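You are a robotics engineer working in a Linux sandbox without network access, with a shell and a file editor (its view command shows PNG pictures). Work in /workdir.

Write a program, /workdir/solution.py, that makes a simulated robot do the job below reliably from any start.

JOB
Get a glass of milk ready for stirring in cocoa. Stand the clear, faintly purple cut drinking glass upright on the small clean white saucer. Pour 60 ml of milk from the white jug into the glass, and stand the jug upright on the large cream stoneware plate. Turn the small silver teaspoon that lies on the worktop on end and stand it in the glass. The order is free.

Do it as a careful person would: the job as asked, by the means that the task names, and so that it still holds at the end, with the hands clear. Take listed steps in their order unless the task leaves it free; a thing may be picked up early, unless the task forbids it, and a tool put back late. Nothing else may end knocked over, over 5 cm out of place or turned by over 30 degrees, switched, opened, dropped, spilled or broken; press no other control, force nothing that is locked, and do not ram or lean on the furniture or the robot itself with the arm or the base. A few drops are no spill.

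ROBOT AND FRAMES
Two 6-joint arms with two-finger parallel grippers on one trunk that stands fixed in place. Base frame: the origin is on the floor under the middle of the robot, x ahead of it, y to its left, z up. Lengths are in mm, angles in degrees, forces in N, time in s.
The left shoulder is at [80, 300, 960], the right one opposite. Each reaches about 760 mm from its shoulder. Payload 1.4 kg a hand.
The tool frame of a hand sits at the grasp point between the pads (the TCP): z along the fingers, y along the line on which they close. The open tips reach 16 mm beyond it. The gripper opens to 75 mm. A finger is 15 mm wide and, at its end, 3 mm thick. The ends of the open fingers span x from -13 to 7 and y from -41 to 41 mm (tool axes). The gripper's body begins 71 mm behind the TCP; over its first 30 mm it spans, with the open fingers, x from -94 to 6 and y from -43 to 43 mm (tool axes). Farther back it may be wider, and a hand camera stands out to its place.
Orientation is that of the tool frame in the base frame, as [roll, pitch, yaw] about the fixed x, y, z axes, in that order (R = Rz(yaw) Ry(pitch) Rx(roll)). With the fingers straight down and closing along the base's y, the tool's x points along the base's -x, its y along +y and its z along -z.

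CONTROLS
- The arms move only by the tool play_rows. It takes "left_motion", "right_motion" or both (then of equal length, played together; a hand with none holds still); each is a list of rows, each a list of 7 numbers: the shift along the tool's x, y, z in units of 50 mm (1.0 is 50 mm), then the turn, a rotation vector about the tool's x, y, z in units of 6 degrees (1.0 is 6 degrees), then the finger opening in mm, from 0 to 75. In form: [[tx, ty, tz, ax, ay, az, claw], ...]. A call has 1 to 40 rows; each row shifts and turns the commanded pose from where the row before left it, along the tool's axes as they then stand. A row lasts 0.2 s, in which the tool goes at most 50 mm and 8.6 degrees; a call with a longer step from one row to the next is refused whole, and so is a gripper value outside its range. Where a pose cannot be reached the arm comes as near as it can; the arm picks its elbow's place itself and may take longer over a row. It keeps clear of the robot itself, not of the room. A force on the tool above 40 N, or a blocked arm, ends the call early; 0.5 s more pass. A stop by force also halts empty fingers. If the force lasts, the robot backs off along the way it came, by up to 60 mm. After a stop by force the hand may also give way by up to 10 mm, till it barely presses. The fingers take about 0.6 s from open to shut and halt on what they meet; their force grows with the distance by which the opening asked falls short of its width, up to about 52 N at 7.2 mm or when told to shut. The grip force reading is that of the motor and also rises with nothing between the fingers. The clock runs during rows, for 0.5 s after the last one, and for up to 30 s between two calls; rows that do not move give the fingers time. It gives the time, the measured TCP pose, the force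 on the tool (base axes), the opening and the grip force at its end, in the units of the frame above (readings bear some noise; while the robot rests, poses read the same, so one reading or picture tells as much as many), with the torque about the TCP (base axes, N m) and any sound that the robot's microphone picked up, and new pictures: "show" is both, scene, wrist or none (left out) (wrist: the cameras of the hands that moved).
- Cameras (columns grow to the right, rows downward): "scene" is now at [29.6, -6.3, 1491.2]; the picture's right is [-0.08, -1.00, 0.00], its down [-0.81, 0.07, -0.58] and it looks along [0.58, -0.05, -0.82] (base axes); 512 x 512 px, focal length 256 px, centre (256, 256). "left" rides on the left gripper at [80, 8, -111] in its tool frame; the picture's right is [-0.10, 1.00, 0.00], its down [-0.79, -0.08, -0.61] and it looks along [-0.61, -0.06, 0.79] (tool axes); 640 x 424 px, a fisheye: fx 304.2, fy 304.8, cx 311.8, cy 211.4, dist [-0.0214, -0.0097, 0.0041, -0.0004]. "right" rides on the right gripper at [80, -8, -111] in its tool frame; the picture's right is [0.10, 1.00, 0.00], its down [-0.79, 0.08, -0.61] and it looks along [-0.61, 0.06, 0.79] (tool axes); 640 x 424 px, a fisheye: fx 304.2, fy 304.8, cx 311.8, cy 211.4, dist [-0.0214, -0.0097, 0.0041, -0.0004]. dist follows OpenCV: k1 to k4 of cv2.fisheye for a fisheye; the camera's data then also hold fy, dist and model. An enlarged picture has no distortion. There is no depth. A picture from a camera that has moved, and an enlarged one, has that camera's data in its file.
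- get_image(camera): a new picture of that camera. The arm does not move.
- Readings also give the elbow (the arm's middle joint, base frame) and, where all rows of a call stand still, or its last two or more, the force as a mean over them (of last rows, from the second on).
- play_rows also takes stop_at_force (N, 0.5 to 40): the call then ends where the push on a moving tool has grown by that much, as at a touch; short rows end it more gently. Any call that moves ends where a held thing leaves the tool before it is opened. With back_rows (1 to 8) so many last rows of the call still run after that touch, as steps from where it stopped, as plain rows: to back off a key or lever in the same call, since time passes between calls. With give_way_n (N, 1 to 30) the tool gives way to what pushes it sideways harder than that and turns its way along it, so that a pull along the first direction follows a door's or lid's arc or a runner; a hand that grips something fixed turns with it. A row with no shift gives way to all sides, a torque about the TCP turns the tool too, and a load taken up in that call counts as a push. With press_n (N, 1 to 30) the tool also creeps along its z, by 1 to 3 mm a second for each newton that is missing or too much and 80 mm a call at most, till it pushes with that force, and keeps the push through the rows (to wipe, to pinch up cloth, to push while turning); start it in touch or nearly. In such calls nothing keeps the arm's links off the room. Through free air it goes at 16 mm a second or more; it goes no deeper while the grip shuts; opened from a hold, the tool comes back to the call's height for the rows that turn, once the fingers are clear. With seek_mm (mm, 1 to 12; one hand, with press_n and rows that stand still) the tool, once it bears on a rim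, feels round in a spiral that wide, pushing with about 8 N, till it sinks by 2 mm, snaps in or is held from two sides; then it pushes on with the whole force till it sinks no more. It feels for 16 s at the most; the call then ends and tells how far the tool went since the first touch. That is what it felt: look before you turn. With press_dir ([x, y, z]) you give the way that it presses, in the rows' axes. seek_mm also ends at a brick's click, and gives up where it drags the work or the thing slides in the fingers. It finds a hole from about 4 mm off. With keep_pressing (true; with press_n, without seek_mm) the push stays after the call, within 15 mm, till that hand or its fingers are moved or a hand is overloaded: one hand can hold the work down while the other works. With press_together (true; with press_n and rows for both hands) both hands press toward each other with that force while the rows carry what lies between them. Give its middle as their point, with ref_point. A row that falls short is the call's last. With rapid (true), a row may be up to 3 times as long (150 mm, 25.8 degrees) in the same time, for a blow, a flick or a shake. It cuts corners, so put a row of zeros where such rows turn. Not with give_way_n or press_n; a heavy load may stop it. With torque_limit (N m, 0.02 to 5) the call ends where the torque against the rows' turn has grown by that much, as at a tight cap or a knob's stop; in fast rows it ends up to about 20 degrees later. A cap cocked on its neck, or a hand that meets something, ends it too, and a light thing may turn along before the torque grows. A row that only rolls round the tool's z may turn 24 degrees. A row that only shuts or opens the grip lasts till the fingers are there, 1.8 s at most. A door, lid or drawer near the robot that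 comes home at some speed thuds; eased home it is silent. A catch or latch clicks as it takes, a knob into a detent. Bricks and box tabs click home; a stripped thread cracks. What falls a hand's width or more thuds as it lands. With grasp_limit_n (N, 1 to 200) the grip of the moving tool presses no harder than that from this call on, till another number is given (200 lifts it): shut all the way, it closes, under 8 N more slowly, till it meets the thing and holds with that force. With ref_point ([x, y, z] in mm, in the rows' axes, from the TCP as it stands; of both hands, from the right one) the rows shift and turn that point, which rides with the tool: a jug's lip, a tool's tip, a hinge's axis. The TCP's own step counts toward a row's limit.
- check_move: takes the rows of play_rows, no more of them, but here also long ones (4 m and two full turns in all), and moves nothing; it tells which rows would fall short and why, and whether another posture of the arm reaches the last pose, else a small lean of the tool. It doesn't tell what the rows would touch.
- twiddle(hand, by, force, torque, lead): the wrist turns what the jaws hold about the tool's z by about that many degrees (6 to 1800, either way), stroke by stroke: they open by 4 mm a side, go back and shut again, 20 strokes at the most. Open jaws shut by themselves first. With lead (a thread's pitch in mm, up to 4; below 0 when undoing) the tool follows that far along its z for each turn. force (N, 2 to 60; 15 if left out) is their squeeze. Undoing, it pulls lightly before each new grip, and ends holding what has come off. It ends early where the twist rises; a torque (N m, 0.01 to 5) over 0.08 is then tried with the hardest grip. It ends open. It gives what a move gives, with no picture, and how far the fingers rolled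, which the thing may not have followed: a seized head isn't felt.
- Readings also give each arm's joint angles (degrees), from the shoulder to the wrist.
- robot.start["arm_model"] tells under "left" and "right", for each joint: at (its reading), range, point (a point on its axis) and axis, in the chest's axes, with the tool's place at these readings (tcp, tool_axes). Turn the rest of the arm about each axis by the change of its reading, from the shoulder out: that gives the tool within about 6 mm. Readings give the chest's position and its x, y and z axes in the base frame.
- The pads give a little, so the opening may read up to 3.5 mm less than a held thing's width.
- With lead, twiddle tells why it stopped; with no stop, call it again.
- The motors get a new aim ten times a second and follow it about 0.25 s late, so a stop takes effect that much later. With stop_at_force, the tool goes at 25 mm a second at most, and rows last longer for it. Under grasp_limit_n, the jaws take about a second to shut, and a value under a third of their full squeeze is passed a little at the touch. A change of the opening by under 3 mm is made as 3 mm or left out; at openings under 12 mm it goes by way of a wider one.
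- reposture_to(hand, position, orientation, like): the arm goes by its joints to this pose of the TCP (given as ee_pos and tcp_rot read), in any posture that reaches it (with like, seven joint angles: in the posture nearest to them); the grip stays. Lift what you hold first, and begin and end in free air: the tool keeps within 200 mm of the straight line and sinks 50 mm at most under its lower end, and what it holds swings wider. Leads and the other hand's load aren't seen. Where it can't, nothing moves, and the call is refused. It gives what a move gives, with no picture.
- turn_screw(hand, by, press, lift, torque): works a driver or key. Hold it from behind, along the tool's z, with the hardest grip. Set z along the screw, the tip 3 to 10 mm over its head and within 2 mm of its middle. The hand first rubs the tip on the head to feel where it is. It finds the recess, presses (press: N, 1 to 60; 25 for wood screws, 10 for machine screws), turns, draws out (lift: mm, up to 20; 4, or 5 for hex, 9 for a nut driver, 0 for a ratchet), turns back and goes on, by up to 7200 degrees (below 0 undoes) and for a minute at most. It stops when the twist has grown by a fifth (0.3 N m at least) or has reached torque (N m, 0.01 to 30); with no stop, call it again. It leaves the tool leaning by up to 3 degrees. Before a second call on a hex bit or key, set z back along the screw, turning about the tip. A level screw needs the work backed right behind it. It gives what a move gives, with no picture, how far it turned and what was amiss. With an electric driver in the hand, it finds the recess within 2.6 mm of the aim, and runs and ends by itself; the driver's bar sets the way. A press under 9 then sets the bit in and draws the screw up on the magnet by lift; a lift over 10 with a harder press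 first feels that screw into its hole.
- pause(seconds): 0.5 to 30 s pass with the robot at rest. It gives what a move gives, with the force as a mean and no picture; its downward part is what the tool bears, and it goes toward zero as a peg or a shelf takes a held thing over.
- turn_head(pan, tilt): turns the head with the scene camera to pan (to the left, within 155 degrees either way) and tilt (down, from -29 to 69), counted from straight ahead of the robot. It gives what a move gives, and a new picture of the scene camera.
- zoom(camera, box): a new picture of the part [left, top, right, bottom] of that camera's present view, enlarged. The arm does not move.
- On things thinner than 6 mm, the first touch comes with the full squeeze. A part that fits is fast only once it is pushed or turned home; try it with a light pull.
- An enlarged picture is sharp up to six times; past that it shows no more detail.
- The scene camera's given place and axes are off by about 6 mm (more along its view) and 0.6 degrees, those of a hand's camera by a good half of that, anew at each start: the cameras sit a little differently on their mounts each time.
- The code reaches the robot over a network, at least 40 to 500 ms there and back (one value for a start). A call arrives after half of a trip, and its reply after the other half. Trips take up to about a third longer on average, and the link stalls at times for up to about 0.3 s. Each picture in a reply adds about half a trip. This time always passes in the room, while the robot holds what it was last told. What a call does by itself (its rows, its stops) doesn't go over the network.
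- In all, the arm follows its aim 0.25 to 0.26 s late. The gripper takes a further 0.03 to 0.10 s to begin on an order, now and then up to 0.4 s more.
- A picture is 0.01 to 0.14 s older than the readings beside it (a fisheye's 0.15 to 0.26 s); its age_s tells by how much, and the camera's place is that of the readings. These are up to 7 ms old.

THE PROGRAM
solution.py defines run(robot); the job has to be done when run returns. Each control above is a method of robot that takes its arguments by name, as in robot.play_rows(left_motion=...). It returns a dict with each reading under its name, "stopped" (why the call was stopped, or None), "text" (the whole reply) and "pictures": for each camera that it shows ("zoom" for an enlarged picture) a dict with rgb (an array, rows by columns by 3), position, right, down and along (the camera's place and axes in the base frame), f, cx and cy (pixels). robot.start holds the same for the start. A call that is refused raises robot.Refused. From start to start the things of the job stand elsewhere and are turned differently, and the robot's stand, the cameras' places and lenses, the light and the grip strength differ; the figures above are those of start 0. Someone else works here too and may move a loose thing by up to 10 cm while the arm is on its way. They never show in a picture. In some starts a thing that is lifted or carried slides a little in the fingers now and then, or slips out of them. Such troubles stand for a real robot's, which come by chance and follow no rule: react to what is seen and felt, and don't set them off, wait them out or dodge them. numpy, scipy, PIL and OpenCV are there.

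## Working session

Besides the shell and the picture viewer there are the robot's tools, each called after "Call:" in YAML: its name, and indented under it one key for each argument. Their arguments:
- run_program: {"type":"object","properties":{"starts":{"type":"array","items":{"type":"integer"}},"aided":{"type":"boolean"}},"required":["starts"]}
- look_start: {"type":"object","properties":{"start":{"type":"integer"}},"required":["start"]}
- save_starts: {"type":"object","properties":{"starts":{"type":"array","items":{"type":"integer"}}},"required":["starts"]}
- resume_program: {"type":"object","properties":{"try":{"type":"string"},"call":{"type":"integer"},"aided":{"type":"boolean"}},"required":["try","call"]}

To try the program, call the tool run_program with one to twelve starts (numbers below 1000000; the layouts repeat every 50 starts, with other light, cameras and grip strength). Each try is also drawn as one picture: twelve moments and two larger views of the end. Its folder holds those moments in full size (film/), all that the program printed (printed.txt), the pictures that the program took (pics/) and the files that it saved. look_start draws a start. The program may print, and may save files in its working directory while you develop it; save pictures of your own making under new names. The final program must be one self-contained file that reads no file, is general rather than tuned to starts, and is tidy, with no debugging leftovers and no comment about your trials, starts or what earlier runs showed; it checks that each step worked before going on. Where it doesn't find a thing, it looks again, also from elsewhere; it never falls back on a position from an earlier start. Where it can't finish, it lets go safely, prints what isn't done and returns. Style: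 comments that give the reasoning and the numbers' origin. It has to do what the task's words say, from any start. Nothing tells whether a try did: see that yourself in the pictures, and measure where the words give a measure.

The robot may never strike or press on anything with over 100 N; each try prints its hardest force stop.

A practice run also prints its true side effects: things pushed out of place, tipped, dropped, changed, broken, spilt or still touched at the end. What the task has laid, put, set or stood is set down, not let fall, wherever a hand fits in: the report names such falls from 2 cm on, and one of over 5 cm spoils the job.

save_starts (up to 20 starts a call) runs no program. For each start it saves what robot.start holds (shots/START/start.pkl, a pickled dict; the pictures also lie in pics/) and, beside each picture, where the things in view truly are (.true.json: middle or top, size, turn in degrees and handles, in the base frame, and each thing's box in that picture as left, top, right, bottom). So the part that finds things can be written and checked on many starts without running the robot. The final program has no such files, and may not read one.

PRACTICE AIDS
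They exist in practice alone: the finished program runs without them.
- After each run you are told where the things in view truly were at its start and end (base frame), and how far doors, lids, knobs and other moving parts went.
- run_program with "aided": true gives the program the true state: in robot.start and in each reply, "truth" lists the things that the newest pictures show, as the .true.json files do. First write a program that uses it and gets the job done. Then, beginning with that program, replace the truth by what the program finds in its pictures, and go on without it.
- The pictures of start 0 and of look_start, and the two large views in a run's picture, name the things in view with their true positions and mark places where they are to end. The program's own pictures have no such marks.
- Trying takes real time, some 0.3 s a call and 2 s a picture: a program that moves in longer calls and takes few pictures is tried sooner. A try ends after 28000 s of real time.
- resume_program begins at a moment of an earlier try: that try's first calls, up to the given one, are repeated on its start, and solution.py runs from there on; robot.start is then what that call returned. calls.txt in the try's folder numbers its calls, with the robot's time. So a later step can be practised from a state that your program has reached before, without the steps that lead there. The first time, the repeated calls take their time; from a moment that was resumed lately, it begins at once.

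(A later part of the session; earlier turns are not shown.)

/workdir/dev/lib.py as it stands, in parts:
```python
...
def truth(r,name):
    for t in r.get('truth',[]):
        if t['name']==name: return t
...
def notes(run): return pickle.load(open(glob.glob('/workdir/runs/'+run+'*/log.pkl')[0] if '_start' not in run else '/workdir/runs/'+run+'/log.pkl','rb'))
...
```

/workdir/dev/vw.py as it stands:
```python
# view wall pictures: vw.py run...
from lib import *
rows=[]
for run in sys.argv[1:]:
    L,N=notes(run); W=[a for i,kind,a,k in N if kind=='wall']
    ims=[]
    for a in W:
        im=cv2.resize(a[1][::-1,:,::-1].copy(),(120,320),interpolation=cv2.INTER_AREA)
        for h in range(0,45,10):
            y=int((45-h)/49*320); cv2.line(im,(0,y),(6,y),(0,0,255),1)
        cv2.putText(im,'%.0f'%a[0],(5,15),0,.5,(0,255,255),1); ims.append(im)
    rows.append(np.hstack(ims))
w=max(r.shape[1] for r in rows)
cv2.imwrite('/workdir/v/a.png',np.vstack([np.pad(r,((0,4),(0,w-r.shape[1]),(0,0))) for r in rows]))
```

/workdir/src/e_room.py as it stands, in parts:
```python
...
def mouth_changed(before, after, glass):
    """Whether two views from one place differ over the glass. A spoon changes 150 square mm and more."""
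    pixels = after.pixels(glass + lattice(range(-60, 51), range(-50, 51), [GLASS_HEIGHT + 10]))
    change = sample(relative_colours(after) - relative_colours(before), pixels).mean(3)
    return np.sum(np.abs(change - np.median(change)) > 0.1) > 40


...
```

Call:
run_program:
  starts: [0,2,3,5,8,10,13,17,20,24]
  aided: true

```text
start 0: the program ran to its end; ended at 583 s after 208 calls; force stops 0; side effects: milk jug tipped; spilled 14 ml or g; something was spilt; picture: runs/019_start0/film.png
truly, at the start (base frame, mm): drinking glass middle [520.0, 276.0, 955.0], turned -47.0 degrees; saucer middle [521.0, -19.0, 910.0], turned -94.0 degrees; milk jug middle [633.0, -170.0, 950.0], turned -135.0 degrees; large stoneware plate middle [530.0, -430.0, 912.0], turned -90.0 degrees; teaspoon middle [441.0, 121.0, 907.0], turned 19.0 degrees; purple glass top [520.0, 276.0, 908.0], turned -47.0 degrees; dish brush middle [480.0, 550.0, 920.0], turned -90.0 degrees; notepad middle [697.0, -320.0, 904.0], turned -90.0 degrees; left crockery cupboard door middle [427.0, 293.0, 506.0], turned to 0.0 degrees (shut 0.0, open 108.0); side plate middle [742.0, 310.0, 910.0], turned -90.0 degrees; mug middle [705.0, 132.0, 947.0], turned -115.0 degrees; right crockery cupboard door middle [427.0, -115.0, 506.0], turned to 0.0 degrees (shut 0.0, open 108.0)
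truly, at the end (base frame, mm): drinking glass middle [439.0, -161.0, 955.0], turned -53.0 degrees; saucer middle [521.0, -19.0, 910.0], turned -94.0 degrees; milk jug middle [511.0, -428.0, 937.0], turned -94.0 degrees; large stoneware plate middle [531.0, -434.0, 912.0], turned -91.0 degrees; teaspoon middle [441.0, 121.0, 907.0], turned 19.0 degrees; purple glass top [439.0, -161.0, 908.0], turned -53.0 degrees; dish brush middle [480.0, 550.0, 920.0], turned -90.0 degrees; sink plug middle [680.0, 595.0, 914.0], turned -90.0 degrees; mug middle [725.0, -490.0, 947.0], turned -120.0 degrees
truly, parts that move: left crockery cupboard door turns from 0 (shut) to 108 (open) degrees: 0 at the start, 0 to 0 on the way, 0 at the end; right crockery cupboard door turns from 0 (shut) to 108 (open) degrees: 0 at the start, 0 to 0 on the way, 0 at the end; kettle switch turns from 0 (shut) to 14 (open) degrees: 0 at the start, 0 to 0 on the way, 0 at the end; kettle lid turns from 0 (shut) to 82 (open) degrees: -0 at the start, -0 to -0 on the way, -0 at the end; wall cupboard light button slides from 0 (shut) to 2 (open) mm: -0 at the start, -0 to -0 on the way, -0 at the end; kitchen scale tare button slides from 0 (shut) to 2 (open) mm: -0 at the start, -0 to -0 on the way, -0 at the end
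Trouble: the jug is empty
Trouble: the jug is not to be seen
Trouble: the jug is not to be seen
Trouble: the jug is not to be seen
Trouble: the jug is not to be seen
Trouble: the jug is not to be seen
Trouble: the jug is not to be seen
Trouble: the jug is not to be seen
Not done: the glass is not on the saucer; the glass holds 0 ml of milk; the jug is not on the plate; the spoon is not in the glass

start 2: the program ran to its end; ended at 388 s after 129 calls; force stops 0; side effects: plate was pushed out of place; picture: runs/019_start2/film.png
truly, at the start (base frame, mm): drinking glass middle [630.0, 335.0, 955.0], turned 12.0 degrees; saucer middle [568.0, 77.0, 910.0], turned 163.0 degrees; milk jug middle [732.0, -56.0, 950.0], turned 178.0 degrees; large stoneware plate middle [630.0, -330.0, 912.0], turned -90.0 degrees; teaspoon middle [544.0, 310.0, 907.0], turned 83.0 degrees; purple glass top [630.0, 335.0, 908.0], turned 12.0 degrees; dish brush middle [580.0, 650.0, 920.0], turned -90.0 degrees; notepad middle [797.0, -220.0, 904.0], turned -90.0 degrees; left crockery cupboard door middle [527.0, 393.0, 506.0], turned to 0.0 degrees (shut 0.0, open 108.0); mug middle [805.0, 232.0, 947.0], turned -115.0 degrees; mug middle [825.0, -390.0, 947.0], turned -120.0 degrees
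truly, at the end (base frame, mm): drinking glass middle [630.0, 335.0, 955.0], turned 12.0 degrees; saucer middle [568.0, 77.0, 910.0], turned 163.0 degrees; milk jug middle [603.0, -448.0, 959.0], turned 169.0 degrees; large stoneware plate middle [662.0, -461.0, 914.0], turned -68.0 degrees; teaspoon middle [544.0, 310.0, 907.0], turned 83.0 degrees; purple glass top [630.0, 335.0, 908.0], turned 12.0 degrees; dish brush middle [580.0, 650.0, 920.0], turned -90.0 degrees
truly, parts that move: left crockery cupboard door turns from 0 (shut) to 108 (open) degrees: 0 at the start, 0 to 0 on the way, 0 at the end; kitchen scale tare button slides from 0 (shut) to 2 (open) mm: -0 at the start, -0 to -0 on the way, -0 at the end; kettle switch turns from 0 (shut) to 14 (open) degrees: 0 at the start, 0 to 0 on the way, 0 at the end; kettle lid turns from 0 (shut) to 82 (open) degrees: -0 at the start, -0 to -0 on the way, -0 at the end
Trouble: the plate is not where it was seen
Trouble: the jug is not to be seen
Trouble: the jug is not to be seen
Trouble: the jug is not to be seen
Trouble: the jug is not to be seen
Trouble: the jug is not to be seen
Trouble: the jug is not to be seen
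Trouble: the jug is not to be seen
Not done: the glass is not on the saucer; the glass holds 0 ml of milk; the jug is not on the plate; the spoon is not in the glass

start 3: the program crashed; ended at 464 s after 217 calls; force stops 0; side effects: none; picture: runs/019_start3/film.png
truly, at the start (base frame, mm): drinking glass middle [587.0, 215.0, 955.0], turned 95.0 degrees; saucer middle [671.0, 9.0, 910.0], turned 82.0 degrees; milk jug middle [510.0, -56.0, 950.0], turned 15.0 degrees; large stoneware plate middle [530.0, -330.0, 912.0], turned -90.0 degrees; teaspoon middle [441.0, 313.0, 907.0], turned 154.0 degrees; purple glass top [587.0, 215.0, 908.0], turned 95.0 degrees; dish brush middle [480.0, 650.0, 920.0], turned -90.0 degrees; notepad middle [697.0, -220.0, 904.0], turned -90.0 degrees; left crockery cupboard door middle [427.0, 393.0, 506.0], turned to 0.0 degrees (shut 0.0, open 108.0); mug middle [705.0, 232.0, 947.0], turned -115.0 degrees; mug middle [725.0, -390.0, 947.0], turned -120.0 degrees
truly, at the end (base frame, mm): drinking glass middle [489.0, -109.0, 955.0], turned 100.0 degrees; saucer middle [671.0, 9.0, 910.0], turned 82.0 degrees; milk jug middle [524.0, -391.0, 958.0], turned -118.0 degrees; large stoneware plate middle [537.0, -379.0, 912.0], turned -87.0 degrees; teaspoon middle [492.0, -121.0, 973.0], turned 138.0 degrees; dish brush middle [480.0, 650.0, 920.0], turned -90.0 degrees; kitchen scale tare button middle [669.0, -650.0, 919.0], slid to -0.0 (shut 0.0, open 2.0); sink plug middle [680.0, 695.0, 914.0], turned -90.0 degrees
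truly, parts that move: left crockery cupboard door turns from 0 (shut) to 108 (open) degrees: 0 at the start, 0 to 0 on the way, 0 at the end; kitchen scale tare button slides from 0 (shut) to 2 (open) mm: -0 at the start, -0 to -0 on the way, -0 at the end; kettle switch turns from 0 (shut) to 14 (open) degrees: 0 at the start, 0 to 0 on the way, 0 at the end; kettle lid turns from 0 (shut) to 82 (open) degrees: -0 at the start, -0 to -0 on the way, -0 at the end; wall cupboard light button slides from 0 (shut) to 2 (open) mm: -0 at the start, -0 to -0 on the way, -0 at the end; right crockery cupboard door turns from 0 (shut) to 108 (open) degrees: 0 at the start, 0 to 0 on the way, 0 at the end
Trouble: the plate is not where it was seen
Traceback (most recent call last):
  File "solution.py", line 1862, in run
    try: _run(LOG)
         ~~~~^^^^^
  File "solution.py", line 1785, in run
    _job_run(robot)
    ~~~~~~~~^^^^^^^
  File "solution.py", line 1764, in run
    job.survey()
    ~~~~~~~~~~^^
  File "solution.py", line 1431, in survey
    room.set_clutter(find_clutter(view, room.edge))
    ~~~~~~~~~~~~~~~~^^^^^^^^^^^^^^^^^^^^^^^^^^^^^^^
  File "solution.py", line 910, in set_clutter
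    known = self.obstacles("clutter", "worktop")
  File "solution.py", line 904, in obstacles
    bulk = self.bulk(name)
  File "solution.py", line 890, in bulk
    return np.array(BULK[name] + [SPOON_IN_GLASS] * (name == "glass" and self.spoon_in_glass), float)
                                 ~~~~~~~~~~~~~~~~~^~~~~~~~~~~~~~~~~~~~~~~~~~~~~~~~~~~~~~~~~~~
TypeError: can't multiply sequence by non-int of type 'numpy.bool'

start 5: the program crashed; ended at 416 s after 172 calls; force stops 0; side effects: saucer was pushed out of place; picture: runs/019_start5/film.png
truly, at the start (base frame, mm): drinking glass middle [487.0, 295.0, 955.0], turned 26.0 degrees; saucer middle [506.0, 90.0, 910.0], turned 177.0 degrees; milk jug middle [514.0, -131.0, 950.0], turned -47.0 degrees; large stoneware plate middle [480.0, -380.0, 912.0], turned -90.0 degrees; teaspoon middle [389.0, 224.0, 907.0], turned 101.0 degrees; purple glass top [487.0, 295.0, 908.0], turned 26.0 degrees; dish brush middle [430.0, 600.0, 920.0], turned -90.0 degrees; mug middle [655.0, 182.0, 947.0], turned -115.0 degrees; side plate middle [692.0, 360.0, 910.0], turned -90.0 degrees
truly, at the end (base frame, mm): drinking glass middle [444.0, -109.0, 955.0], turned 27.0 degrees; saucer middle [551.0, 8.0, 910.0], turned -106.0 degrees; milk jug middle [480.0, -391.0, 958.0], turned -94.0 degrees; large stoneware plate middle [480.0, -380.0, 912.0], turned -90.0 degrees; teaspoon middle [445.0, -111.0, 970.0], turned 128.0 degrees; dish brush middle [430.0, 600.0, 920.0], turned -90.0 degrees; sink plug middle [630.0, 645.0, 914.0], turned -90.0 degrees; mug middle [675.0, -440.0, 947.0], turned -120.0 degrees; kitchen scale tare button middle [619.0, -700.0, 919.0], slid to -0.0 (shut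 0.0, open 2.0); notepad middle [647.0, -270.0, 904.0], turned -90.0 degrees
truly, parts that move: kitchen scale tare button slides from 0 (shut) to 2 (open) mm: -0 at the start, -0 to -0 on the way, -0 at the end; kettle switch turns from 0 (shut) to 14 (open) degrees: 0 at the start, 0 to 0 on the way, 0 at the end; kettle lid turns from 0 (shut) to 82 (open) degrees: -0 at the start, -0 to -0 on the way, -0 at the end; wall cupboard light button slides from 0 (shut) to 2 (open) mm: -0 at the start, -0 to -0 on the way, -0 at the end; right crockery cupboard door turns from 0 (shut) to 108 (open) degrees: 0 at the start, 0 to 0 on the way, 0 at the end; left crockery cupboard door turns from 0 (shut) to 108 (open) degrees: 0 at the start, 0 to 0 on the way, 0 at the end
Traceback (most recent call last):
  File "solution.py", line 1862, in run
    try: _run(LOG)
         ~~~~^^^^^
  File "solution.py", line 1785, in run
    _job_run(robot)
    ~~~~~~~~^^^^^^^
  File "solution.py", line 1764, in run
    job.survey()
    ~~~~~~~~~~^^
  File "solution.py", line 1431, in survey
    room.set_clutter(find_clutter(view, room.edge))
    ~~~~~~~~~~~~~~~~^^^^^^^^^^^^^^^^^^^^^^^^^^^^^^^
  File "solution.py", line 910, in set_clutter
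    known = self.obstacles("clutter", "worktop")
  File "solution.py", line 904, in obstacles
    bulk = self.bulk(name)
  File "solution.py", line 890, in bulk
    return np.array(BULK[name] + [SPOON_IN_GLASS] * (name == "glass" and self.spoon_in_glass), float)
                                 ~~~~~~~~~~~~~~~~~^~~~~~~~~~~~~~~~~~~~~~~~~~~~~~~~~~~~~~~~~~~
TypeError: can't multiply sequence by non-int of type 'numpy.bool'

start 8: the program ran to its end; ended at 113 s after 35 calls; force stops 0; side effects: milk jug is still touched; picture: runs/019_start8/film.png
truly, at the start (base frame, mm): drinking glass middle [599.0, 356.0, 955.0], turned 147.0 degrees; saucer middle [725.0, 4.0, 910.0], turned 136.0 degrees; milk jug middle [552.0, -100.0, 950.0], turned 55.0 degrees; large stoneware plate middle [630.0, -330.0, 912.0], turned -90.0 degrees; teaspoon middle [555.0, 173.0, 907.0], turned -36.0 degrees; purple glass top [599.0, 356.0, 908.0], turned 147.0 degrees; dish brush middle [580.0, 650.0, 920.0], turned -90.0 degrees; notepad middle [797.0, -220.0, 904.0], turned -90.0 degrees; mug middle [825.0, -390.0, 947.0], turned -120.0 degrees
truly, at the end (base frame, mm): drinking glass middle [599.0, 356.0, 955.0], turned 147.0 degrees; saucer middle [725.0, 4.0, 910.0], turned 136.0 degrees; milk jug middle [542.0, -83.0, 951.0], turned 58.0 degrees; large stoneware plate middle [630.0, -330.0, 912.0], turned -90.0 degrees; teaspoon middle [555.0, 173.0, 907.0], turned -36.0 degrees; purple glass top [599.0, 356.0, 908.0], turned 147.0 degrees; notepad middle [797.0, -220.0, 904.0], turned -90.0 degrees; dish brush middle [580.0, 650.0, 920.0], turned -90.0 degrees; mug middle [825.0, -390.0, 947.0], turned -120.0 degrees
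truly, parts that move: kitchen scale tare button slides from 0 (shut) to 2 (open) mm: -0 at the start, -0 to -0 on the way, -0 at the end
Trouble: there is no way to carry the jug
Trouble: there is no way to carry the jug
Trouble: there is no way to carry the jug
Trouble: there is no way to carry the jug
Trouble: there is no way to carry the jug
Not done: the glass is not on the saucer; the glass holds 0 ml of milk; the jug is not on the plate; the spoon is not in the glass

start 10: the program ran to its end; ended at 586 s after 219 calls; force stops 0; side effects: purple glass tipped; milk jug tipped; spilled 62 ml or g; purple glass is still touched; something was spilt; picture: runs/019_start10/film.png
truly, at the start (base frame, mm): drinking glass middle [518.0, 299.0, 955.0], turned -88.0 degrees; saucer middle [653.0, 8.0, 910.0], turned 67.0 degrees; milk jug middle [545.0, -158.0, 950.0], turned 176.0 degrees; large stoneware plate middle [580.0, -380.0, 912.0], turned -90.0 degrees; teaspoon middle [471.0, 23.0, 907.0], turned -73.0 degrees; purple glass top [518.0, 299.0, 908.0], turned -88.0 degrees; dish brush middle [530.0, 600.0, 920.0], turned -90.0 degrees; left crockery cupboard door middle [477.0, 343.0, 506.0], turned to 0.0 degrees (shut 0.0, open 108.0); notepad middle [747.0, -270.0, 904.0], turned -90.0 degrees
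truly, at the end (base frame, mm): drinking glass middle [291.0, -152.0, 1148.0], turned -30.0 degrees; saucer middle [653.0, 8.0, 910.0], turned 67.0 degrees; milk jug middle [559.0, -394.0, 937.0], turned -51.0 degrees; large stoneware plate middle [580.0, -380.0, 912.0], turned -90.0 degrees; teaspoon middle [471.0, 23.0, 907.0], turned -73.0 degrees; purple glass top [268.0, -193.0, 1150.0], turned -30.0 degrees
truly, parts that move: left crockery cupboard door turns from 0 (shut) to 108 (open) degrees: 0 at the start, 0 to 0 on the way, 0 at the end; kettle switch turns from 0 (shut) to 14 (open) degrees: 0 at the start, 0 to 0 on the way, 0 at the end; kitchen scale tare button slides from 0 (shut) to 2 (open) mm: -0 at the start, -0 to -0 on the way, -0 at the end; kettle lid turns from 0 (shut) to 82 (open) degrees: -0 at the start, -0 to -0 on the way, -0 at the end
Trouble: the jug is not to be seen
Trouble: the jug is not to be seen
Trouble: the jug is not to be seen
Trouble: the jug is not to be seen
Trouble: the jug is not to be seen
Trouble: the jug is not to be seen
Trouble: the jug is not to be seen
Trouble: the jug is not to be seen
Not done: the glass is not on the saucer; the jug is not on the plate; the spoon is not in the glass
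dump -0.040450461218879435

start 13: the program crashed; ended at 585 s after 288 calls; force stops 0; side effects: none; picture: runs/019_start13/film.png
truly, at the start (base frame, mm): drinking glass middle [572.0, 218.0, 955.0], turned -160.0 degrees; saucer middle [580.0, 80.0, 910.0], turned -90.0 degrees; milk jug middle [528.0, -78.0, 950.0], turned -57.0 degrees; large stoneware plate middle [530.0, -330.0, 912.0], turned -90.0 degrees; teaspoon middle [493.0, 265.0, 907.0], turned 93.0 degrees; purple glass top [572.0, 218.0, 908.0], turned -160.0 degrees; dish brush middle [480.0, 650.0, 920.0], turned -90.0 degrees; notepad middle [697.0, -220.0, 904.0], turned -90.0 degrees; left crockery cupboard door middle [427.0, 393.0, 506.0], turned to 0.0 degrees (shut 0.0, open 108.0); mug middle [705.0, 232.0, 947.0], turned -115.0 degrees; mug middle [725.0, -390.0, 947.0], turned -120.0 degrees
truly, at the end (base frame, mm): drinking glass middle [474.0, -66.0, 955.0], turned -156.0 degrees; saucer middle [580.0, 80.0, 910.0], turned -90.0 degrees; milk jug middle [530.0, -341.0, 958.0], turned -95.0 degrees; large stoneware plate middle [530.0, -330.0, 912.0], turned -90.0 degrees; teaspoon middle [476.0, -66.0, 970.0], turned 162.0 degrees; dish brush middle [480.0, 650.0, 920.0], turned -90.0 degrees; sink plug middle [680.0, 695.0, 914.0], turned -90.0 degrees; kitchen scale tare button middle [669.0, -650.0, 919.0], slid to -0.0 (shut 0.0, open 2.0)
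truly, parts that move: left crockery cupboard door turns from 0 (shut) to 108 (open) degrees: 0 at the start, 0 to 0 on the way, 0 at the end; kitchen scale tare button slides from 0 (shut) to 2 (open) mm: -0 at the start, -0 to -0 on the way, -0 at the end; kettle switch turns from 0 (shut) to 14 (open) degrees: 0 at the start, 0 to 0 on the way, 0 at the end; kettle lid turns from 0 (shut) to 82 (open) degrees: -0 at the start, -0 to -0 on the way, -0 at the end; wall cupboard light button slides from 0 (shut) to 2 (open) mm: -0 at the start, -0 to -0 on the way, -0 at the end; right crockery cupboard door turns from 0 (shut) to 108 (open) degrees: 0 at the start, 0 to 0 on the way, 0 at the end
Trouble: the glass is not where it was seen
Trouble: the spoon is not in the fingers
Trouble: the spoon is not in the fingers
Trouble: the spoon is not in the fingers
Trouble: the spoon is not in the fingers
Trouble: the spoon is not in the fingers
Trouble: the spoon is not in the fingers
Traceback (most recent call last):
  File "solution.py", line 1862, in run
    try: _run(LOG)
         ~~~~^^^^^
  File "solution.py", line 1785, in run
    _job_run(robot)
    ~~~~~~~~^^^^^^^
  File "solution.py", line 1764, in run
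    job.survey()
    ~~~~~~~~~~^^
  File "solution.py", line 1431, in survey
    room.set_clutter(find_clutter(view, room.edge))
    ~~~~~~~~~~~~~~~~^^^^^^^^^^^^^^^^^^^^^^^^^^^^^^^
  File "solution.py", line 910, in set_clutter
    known = self.obstacles("clutter", "worktop")
  File "solution.py", line 904, in obstacles
    bulk = self.bulk(name)
  File "solution.py", line 890, in bulk
    return np.array(BULK[name] + [SPOON_IN_GLASS] * (name == "glass" and self.spoon_in_glass), float)
                                 ~~~~~~~~~~~~~~~~~^~~~~~~~~~~~~~~~~~~~~~~~~~~~~~~~~~~~~~~~~~~
TypeError: can't multiply sequence by non-int of type 'numpy.bool'

start 17: the program crashed; ended at 453 s after 234 calls; force stops 0; side effects: none; picture: runs/019_start17/film.png
truly, at the start (base frame, mm): drinking glass middle [544.0, 276.0, 955.0], turned -35.0 degrees; saucer middle [485.0, 65.0, 910.0], turned 119.0 degrees; milk jug middle [524.0, -122.0, 950.0], turned 20.0 degrees; large stoneware plate middle [530.0, -330.0, 912.0], turned -90.0 degrees; teaspoon middle [527.0, 191.0, 907.0], turned 176.0 degrees; purple glass top [544.0, 276.0, 908.0], turned -35.0 degrees; dish brush middle [480.0, 650.0, 920.0], turned -90.0 degrees; notepad middle [697.0, -220.0, 904.0], turned -90.0 degrees; mug middle [705.0, 232.0, 947.0], turned -115.0 degrees; left crockery cupboard door middle [427.0, 393.0, 506.0], turned to 0.0 degrees (shut 0.0, open 108.0); mug middle [725.0, -390.0, 947.0], turned -120.0 degrees; side plate middle [742.0, 410.0, 910.0], turned -90.0 degrees
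truly, at the end (base frame, mm): drinking glass middle [443.0, -109.0, 955.0], turned -30.0 degrees; saucer middle [485.0, 65.0, 910.0], turned 119.0 degrees; milk jug middle [529.0, -350.0, 958.0], turned -91.0 degrees; large stoneware plate middle [530.0, -330.0, 912.0], turned -90.0 degrees; teaspoon middle [427.0, -99.0, 976.0], turned -41.0 degrees; dish brush middle [480.0, 650.0, 920.0], turned -90.0 degrees; sink plug middle [680.0, 695.0, 914.0], turned -90.0 degrees; kitchen scale tare button middle [669.0, -650.0, 919.0], slid to -0.0 (shut 0.0, open 2.0)
truly, parts that move: left crockery cupboard door turns from 0 (shut) to 108 (open) degrees: 0 at the start, 0 to 0 on the way, 0 at the end; kitchen scale tare button slides from 0 (shut) to 2 (open) mm: -0 at the start, -0 to -0 on the way, -0 at the end; kettle switch turns from 0 (shut) to 14 (open) degrees: 0 at the start, 0 to 0 on the way, 0 at the end; wall cupboard light button slides from 0 (shut) to 2 (open) mm: -0 at the start, -0 to -0 on the way, -0 at the end; kettle lid turns from 0 (shut) to 82 (open) degrees: -0 at the start, -0 to -0 on the way, -0 at the end; right crockery cupboard door turns from 0 (shut) to 108 (open) degrees: 0 at the start, 0 to 0 on the way, 0 at the end
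Trouble: the spoon is not in the fingers
Trouble: the move was stopped: stopped in row 4 (left hand): the held thing left the tool; the commanded pose is now the measured one
Trouble: the spoon is not in the fingers
Traceback (most recent call last):
  File "solution.py", line 1862, in run
    try: _run(LOG)
         ~~~~^^^^^
  File "solution.py", line 1785, in run
    _job_run(robot)
    ~~~~~~~~^^^^^^^
  File "solution.py", line 1764, in run
    job.survey()
    ~~~~~~~~~~^^
  File "solution.py", line 1431, in survey
    room.set_clutter(find_clutter(view, room.edge))
    ~~~~~~~~~~~~~~~~^^^^^^^^^^^^^^^^^^^^^^^^^^^^^^^
  File "solution.py", line 910, in set_clutter
    known = self.obstacles("clutter", "worktop")
  File "solution.py", line 904, in obstacles
    bulk = self.bulk(name)
  File "solution.py", line 890, in bulk
    return np.array(BULK[name] + [SPOON_IN_GLASS] * (name == "glass" and self.spoon_in_glass), float)
                                 ~~~~~~~~~~~~~~~~~^~~~~~~~~~~~~~~~~~~~~~~~~~~~~~~~~~~~~~~~~~~
TypeError: can't multiply sequence by non-int of type 'numpy.bool'

start 20: the program ran to its end; ended at 316 s after 79 calls; force stops 0; side effects: none; picture: runs/019_start20/film.png
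truly, at the start (base frame, mm): drinking glass middle [520.0, 255.0, 955.0], turned 155.0 degrees; saucer middle [635.0, -26.0, 910.0], turned 13.0 degrees; milk jug middle [518.0, -205.0, 950.0], turned -171.0 degrees; large stoneware plate middle [530.0, -430.0, 912.0], turned -90.0 degrees; teaspoon middle [477.0, 173.0, 907.0], turned -176.0 degrees; purple glass top [520.0, 255.0, 908.0], turned 155.0 degrees; dish brush middle [480.0, 550.0, 920.0], turned -90.0 degrees; notepad middle [697.0, -320.0, 904.0], turned -90.0 degrees; left crockery cupboard door middle [427.0, 293.0, 506.0], turned to 0.0 degrees (shut 0.0, open 108.0); side plate middle [742.0, 310.0, 910.0], turned -90.0 degrees; mug middle [705.0, 132.0, 947.0], turned -115.0 degrees; right crockery cupboard door middle [427.0, -115.0, 506.0], turned to 0.0 degrees (shut 0.0, open 108.0)
truly, at the end (base frame, mm): drinking glass middle [520.0, 255.0, 955.0], turned 155.0 degrees; saucer middle [635.0, -26.0, 910.0], turned 13.0 degrees; milk jug middle [518.0, -205.0, 950.0], turned -171.0 degrees; large stoneware plate middle [530.0, -430.0, 912.0], turned -90.0 degrees; teaspoon middle [477.0, 173.0, 907.0], turned -176.0 degrees; purple glass top [520.0, 255.0, 908.0], turned 155.0 degrees; dish brush middle [480.0, 550.0, 920.0], turned -90.0 degrees; sink plug middle [680.0, 595.0, 914.0], turned -90.0 degrees; mug middle [725.0, -490.0, 947.0], turned -120.0 degrees
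truly, parts that move: left crockery cupboard door turns from 0 (shut) to 108 (open) degrees: 0 at the start, 0 to 0 on the way, 0 at the end; right crockery cupboard door turns from 0 (shut) to 108 (open) degrees: 0 at the start, 0 to 0 on the way, 0 at the end; kettle switch turns from 0 (shut) to 14 (open) degrees: 0 at the start, 0 to 0 on the way, 0 at the end; kettle lid turns from 0 (shut) to 82 (open) degrees: -0 at the start, -0 to -0 on the way, -0 at the end; wall cupboard light button slides from 0 (shut) to 2 (open) mm: -0 at the start, -0 to -0 on the way, -0 at the end
Trouble: the jug is not to be seen
Trouble: the jug is not to be seen
Trouble: the jug is not to be seen
Trouble: the jug is not to be seen
Trouble: the jug is not to be seen
Trouble: the jug is not to be seen
Trouble: the jug is not to be seen
Trouble: the jug is not to be seen
Not done: the glass is not on the saucer; the glass holds 0 ml of milk; the jug is not on the plate; the spoon is not in the glass

start 24: the program crashed; ended at 444 s after 212 calls; force stops 0; side effects: none; picture: runs/019_start24/film.png
truly, at the start (base frame, mm): drinking glass middle [544.0, 217.0, 955.0], turned 45.0 degrees; saucer middle [611.0, 3.0, 910.0], turned -83.0 degrees; milk jug middle [675.0, -200.0, 950.0], turned 179.0 degrees; large stoneware plate middle [580.0, -480.0, 912.0], turned -90.0 degrees; teaspoon middle [483.0, -44.0, 907.0], turned -86.0 degrees; purple glass top [544.0, 217.0, 908.0], turned 45.0 degrees; dish brush middle [530.0, 500.0, 920.0], turned -90.0 degrees; notepad middle [747.0, -370.0, 904.0], turned -90.0 degrees; left crockery cupboard door middle [477.0, 243.0, 506.0], turned to 0.0 degrees (shut 0.0, open 108.0); side plate middle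 [792.0, 260.0, 910.0], turned -90.0 degrees; right crockery cupboard door middle [477.0, -165.0, 506.0], turned to 0.0 degrees (shut 0.0, open 108.0); sink plug middle [730.0, 545.0, 914.0], turned -90.0 degrees; mug middle [755.0, 82.0, 947.0], turned -115.0 degrees
truly, at the end (base frame, mm): drinking glass middle [541.0, -216.0, 955.0], turned 41.0 degrees; saucer middle [611.0, 3.0, 910.0], turned -83.0 degrees; milk jug middle [584.0, -481.0, 958.0], turned -119.0 degrees; large stoneware plate middle [580.0, -480.0, 912.0], turned -90.0 degrees; teaspoon middle [539.0, -220.0, 970.0], turned 125.0 degrees; purple glass top [541.0, -216.0, 908.0], turned 41.0 degrees; dish brush middle [530.0, 500.0, 920.0], turned -90.0 degrees
truly, parts that move: left crockery cupboard door turns from 0 (shut) to 108 (open) degrees: 0 at the start, 0 to 0 on the way, 0 at the end; right crockery cupboard door turns from 0 (shut) to 108 (open) degrees: 0 at the start, 0 to 0 on the way, 0 at the end; kettle switch turns from 0 (shut) to 14 (open) degrees: 0 at the start, 0 to 0 on the way, 0 at the end; kitchen scale tare button slides from 0 (shut) to 2 (open) mm: -0 at the start, -0 to -0 on the way, -0 at the end; kettle lid turns from 0 (shut) to 82 (open) degrees: -0 at the start, -0 to -0 on the way, -0 at the end
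Traceback (most recent call last):
  File "solution.py", line 1862, in run
    try: _run(LOG)
         ~~~~^^^^^
  File "solution.py", line 1785, in run
    _job_run(robot)
    ~~~~~~~~^^^^^^^
  File "solution.py", line 1764, in run
    job.survey()
    ~~~~~~~~~~^^
  File "solution.py", line 1431, in survey
    room.set_clutter(find_clutter(view, room.edge))
    ~~~~~~~~~~~~~~~~^^^^^^^^^^^^^^^^^^^^^^^^^^^^^^^
  File "solution.py", line 910, in set_clutter
    known = self.obstacles("clutter", "worktop")
  File "solution.py", line 904, in obstacles
    bulk = self.bulk(name)
  File "solution.py", line 890, in bulk
    return np.array(BULK[name] + [SPOON_IN_GLASS] * (name == "glass" and self.spoon_in_glass), float)
                                 ~~~~~~~~~~~~~~~~~^~~~~~~~~~~~~~~~~~~~~~~~~~~~~~~~~~~~~~~~~~~
TypeError: can't multiply sequence by non-int of type 'numpy.bool'
```

```bash
cd /workdir/runs; sed -i 's/return np.sum(np.abs(change - np.median(change)) > 0.1) > 40/return int(np.sum(np.abs(change - np.median(change)) > 0.1)) > 40/' ../src/e_room.py; for s in 0 10; do echo "--- $s"; awk '/== pour/{p=1} p' 019_start$s/notes.txt | grep -v "find" | awk '/ wall /{printf "%s w%s ",$4,$5;next} / milk /{printf "-> %s; ",$4;next} {print}' | head -14 | cut -c1-900; done
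```

```text
--- 0
70 t182 == pour jug right 3.6 [ 455. -277.  938.]
76 t205 confirm jug 0.52 [ 530. -423.  909.] err [-3.9  2.5  0.6] -2 moved [ 0.3 -0.6] rival 0.55
78 t207 confirm jug 0.47 [ 530. -423.  907.] err [-4.2  2.5 -0.6] -2 moved [-0.3  0. ] rival 0.51
80 t211 at grip jug right [-0.2  0.5  1.1] 0.3 w 74.5
82 t213 confirm glass 0.66 [ 440. -175.  900.] err [-3.8  4.2  0.2]  moved [ 0.2 -0.1] rival 0.66
87 t221 confirm glass 0.70 [ 440. -175.  900.] err [-3.6  4.1  0.2]  moved [ 0.2 -0.1] rival 0.69
0.0 w61.6 -> 0.0; 39.0 w61.6 -> 0.0; 43.0 w61.6 -> 0.0; 47.0 w61.6 -> 0.0; 51.0 w61.6 -> 0.0; 55.0 w61.6 -> 0.0; 59.0 w61.6 -> 0.0; 63.0 w61.6 -> 0.0; 67.0 w61.6 -> 0.0; 71.0 w61.6 -> 0.0; 75.0 w61.6 -> 0.0; 79.0 w61.6 -> 0.0; 83.0 w61.6 -> 0.0; 87.0 w61.6 -> 0.0; 91.0 w61.6 -> 0.0; 95.0 w61.6 -> 0.0; 99.0 w61.6 -> 0.0; 103.0 w61.6 -> 0.0; 0 w61.6 -> 0.0; 146 t320 == recover
153 t331 at set jug right [ 1.3  3.8 -1.4] 1.6 w 61.6
162 t346 == look_around
166 t381 == recover
169 t381 == look_around
173 t415 == recover
176 t415 == look_around
180 t449 == recover
--- 10
69 t163 == pour jug right 3.0 [ 512. -257.  938.]
72 t181 confirm jug 0.57 [ 577. -374.  907.] err [-2.9 -0.4 -0.9] -2 moved [-0.4 -0.3] rival 0.48
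74 t183 confirm jug 0.50 [ 577. -375.  907.] err [-3.4 -1.2 -1.5] -2 moved [-0.5 -0.8] rival 0.47
76 t186 at grip jug right [-1.  -0.6  0.1] 0.2 w 74.8
78 t188 confirm glass 0.61 [ 495. -155.  898.] err [-2.1  1.  -1.5]  moved [-1.7  0.3] rival 0.61
83 t195 confirm glass 0.63 [ 494. -155.  900.] err [-2.6  1.1 -0.5]  moved [-0.5  0.2] rival 0.65
0.0 w61.6 -> 0.0; 39.0 w61.6 -> 0.0; 43.0 w61.6 -> 0.0; 47.0 w61.6 -> 0.0; 51.0 w61.6 -> 0.0; 55.0 w61.6 -> 0.0; 59.0 w61.6 -> 0.0; 63.0 w61.6 -> 0.0; 67.0 w61.6 -> 0.0; 71.0 w61.6 -> 0.0; 75.0 w61.6 -> 0.0; 79.0 w61.3 -> 0.0; 83.0 w61.3 -> 0.0; 87.0 w61.3 -> 0.0; 91.0 w61.3 -> 36.3; 94.95666666666666 w61.3 -> 51.8; 96.32333333333332 w61.3 -> 60.7; 0 w61.3 -> 59.9; 142 t282 confirm plate 0.86 [ 576. -378.  900.] err [-4.2  1.9  0.2]  moved [ 0.2 -0.1] rival 0.88
144 t285 at set jug right [ 1.8 -1.4 -1.2] 0.6 w 61.3
153 t300 == look_around
157 t333 == recover
160 t333 == look_around
164 t363 == recover
167 t363 == look_around
171 t396 == recover
```

View /workdir/runs/019_start0/film.png

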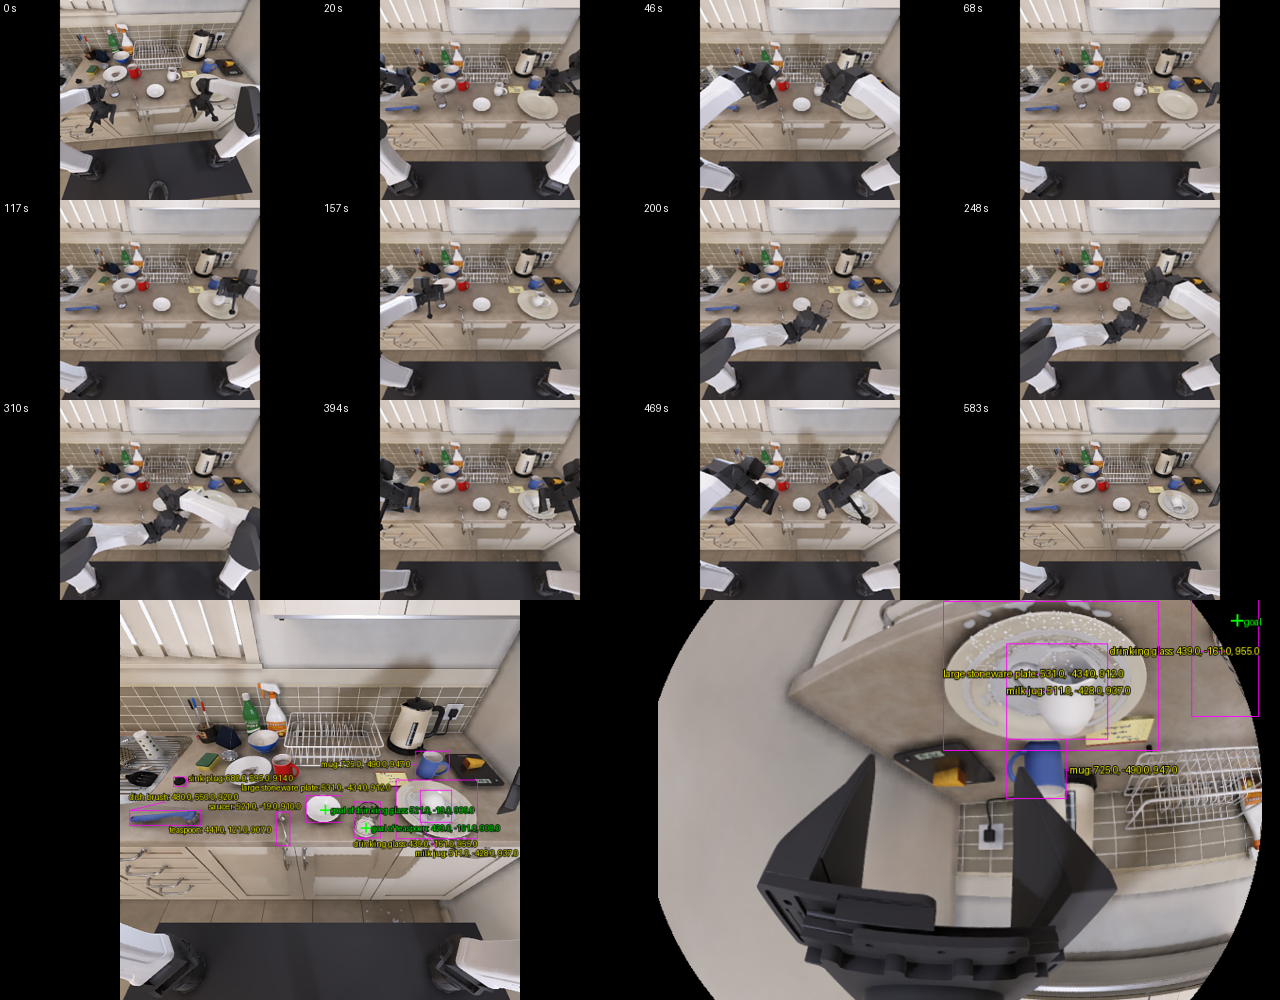

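```bash
cd /workdir/dev; cat > t24.py <<'E'
from lib import *
for run in sys.argv[1:]:
    L,N=notes(run);W=[(i,a[0]) for i,kind,a,k in N if kind=='wall'];M=[a[0] for i,kind,a,k in N if kind=='milk']
    if not W: continue
    r=L[W[0][0]-2][2] if 'right_gripper_force' in L[W[0][0]-2][2] else L[W[0][0]-3][2]
    print(run,'force',r.get('right_gripper_force'),'width',r.get('right_grip_width'),' '.join('%.0f:%s'%(t,m) for (i,t),m in zip(W,M) if float(m)>0))
    o=[]
    for i in range(W[0][0]-8,min(len(L),W[-1][0]+9)):
        t=truth(L[i][2],'milk jug')
        if t: o.append('%d:%.0f(%s)'%(i,t['tilt'],dict(W).get(i,'')))
    print('   tilt',' '.join(o))
E
python t24.py 019_start{0,10,3,5,13,17,24} | cut -c1-420; python vw.py 019_start0 019_start10; python -c "
import cv2;a=cv2.imread('/workdir/v/a.png');cv2.imwrite('/workdir/v/a.png',a[:,-1320:])"
```

```text
019_start0 force 51.9 width 61.6 
   tilt 81:0() 82:0() 83:2() 84:2() 85:1() 86:1() 87:1() 88:1() 89:1(0.0) 90:36() 91:36() 92:36() 93:36() 94:40() 95:40() 96:40(39.0) 97:44() 98:44() 99:44(43.0) 100:48() 101:48() 102:48(47.0) 103:51() 104:51() 105:51(51.0) 106:53() 107:53() 108:53(55.0) 109:55() 110:54() 111:54(59.0) 112:57() 113:57() 114:57(63.0) 115:59() 116:59() 117:59(67.0) 118:63() 119:63() 120:63(71.0) 121:62() 122:62() 123:62(75.0) 124:63() 1
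019_start10 force 45.0 width 61.6 91:36.3 95:51.8 96:60.7 0:59.9
   tilt 77:0() 78:0() 79:2() 80:1() 81:1() 82:0() 83:0() 84:0() 85:0(0.0) 86:35() 87:35() 88:35() 89:39() 90:38() 91:38(39.0) 92:41() 93:41() 94:41(43.0) 95:44() 96:44() 97:44(47.0) 98:47() 99:47() 100:47(51.0) 101:50() 102:50() 103:50(55.0) 104:52() 105:50() 106:50(59.0) 107:53() 108:53() 109:53(63.0) 110:54() 111:54() 112:54(67.0) 113:57() 114:57() 115:57(71.0) 116:60() 117:60() 118:60(75.0) 119:58() 120:58() 121:5
019_start3 force 50.8 width 61.1 71:27.8 75:44.8 78:52.2 79:57.4 79:61.1 0:57.0
   tilt 109:0() 110:0() 111:1() 112:1() 113:1() 114:0() 115:0() 116:0() 117:0(0.0) 118:35() 119:35() 120:35() 121:35() 122:35() 123:39() 124:39() 125:39(39.0) 126:43() 127:43() 128:43(43.0) 129:47() 130:47() 131:47(47.0) 132:51() 133:51() 134:51(51.0) 135:55() 136:55() 137:55(55.0) 138:58() 139:58() 140:58(59.0) 141:62() 142:62() 143:62(63.0) 144:66() 145:66() 146:66(67.0) 147:70() 148:70() 149:70(71.0) 150:75() 151:
019_start5 force 51.0 width 61.1 71:35.2 75:48.5 77:55.1 78:56.2 78:61.8 0:57.7
   tilt 83:0() 84:0() 85:2() 86:1() 87:1() 88:0() 89:0() 90:0() 91:0(0.0) 92:35() 93:35() 94:35() 95:39() 96:39() 97:39(39.0) 98:43() 99:43() 100:43(43.0) 101:47() 102:46() 103:46(47.0) 104:50() 105:50() 106:50(51.0) 107:54() 108:54() 109:54(55.0) 110:58() 111:58() 112:58(59.0) 113:61() 114:61() 115:61(63.0) 116:65() 117:65() 118:65(67.0) 119:69() 120:69() 121:69(71.0) 122:73() 123:73() 124:73(75.0) 125:75() 126:75()
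019_start13 force 52.3 width 61.2 67:28.1 71:46.3 73:55.5 74:59.9 0:56.2 75:61.4 0:57.4
   tilt 91:0() 92:0() 93:0() 94:2() 95:1() 96:1() 97:1() 98:1() 99:1(0.0) 100:35() 101:36() 102:36() 103:36() 104:36() 105:39() 106:39() 107:39(39.0) 108:43() 109:43() 110:43(43.0) 111:47() 112:47() 113:47(47.0) 114:51() 115:51() 116:51(51.0) 117:55() 118:55() 119:55(55.0) 120:58() 121:58() 122:58(59.0) 123:62() 124:62() 125:62(63.0) 126:66() 127:66() 128:66(67.0) 129:70() 130:70() 131:70(71.0) 132:72() 133:72() 134:
019_start17 force 50.7 width 62.8 71:25.9 75:44.0 78:54.8 79:60.3 0:56.2 79:63.6 0:59.9
   tilt 78:0() 79:2() 80:3() 81:3() 82:3() 83:3() 84:3() 85:3() 86:3(0.0) 87:32() 88:32() 89:32() 90:32() 91:32() 92:37() 93:37() 94:37(39.0) 95:40() 96:40() 97:40(43.0) 98:44() 99:44() 100:44(47.0) 101:48() 102:48() 103:48(51.0) 104:52() 105:52() 106:52(55.0) 107:55() 108:55() 109:55(59.0) 110:59() 111:60() 112:60(63.0) 113:63() 114:63() 115:63(67.0) 116:68() 117:68() 118:68(71.0) 119:72() 120:72() 121:72(75.0) 122:
019_start24 force 48.8 width 61.6 79:34.8 83:45.5 85:54.0 86:58.5 87:60.7 0:61.1
   tilt 81:0() 82:0() 83:0() 84:1() 85:3() 86:3() 87:3() 88:3() 89:3(0.0) 90:28() 91:28() 92:28() 93:31() 94:31() 95:31(39.0) 96:35() 97:35() 98:35(43.0) 99:39() 100:39() 101:39(47.0) 102:43() 103:43() 104:43(51.0) 105:47() 106:47() 107:47(55.0) 108:51() 109:51() 110:51(59.0) 111:55() 112:55() 113:55(63.0) 114:59() 115:59() 116:59(67.0) 117:63() 118:63() 119:63(71.0) 120:66() 121:66() 122:66(75.0) 123:71() 124:71() 1
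```

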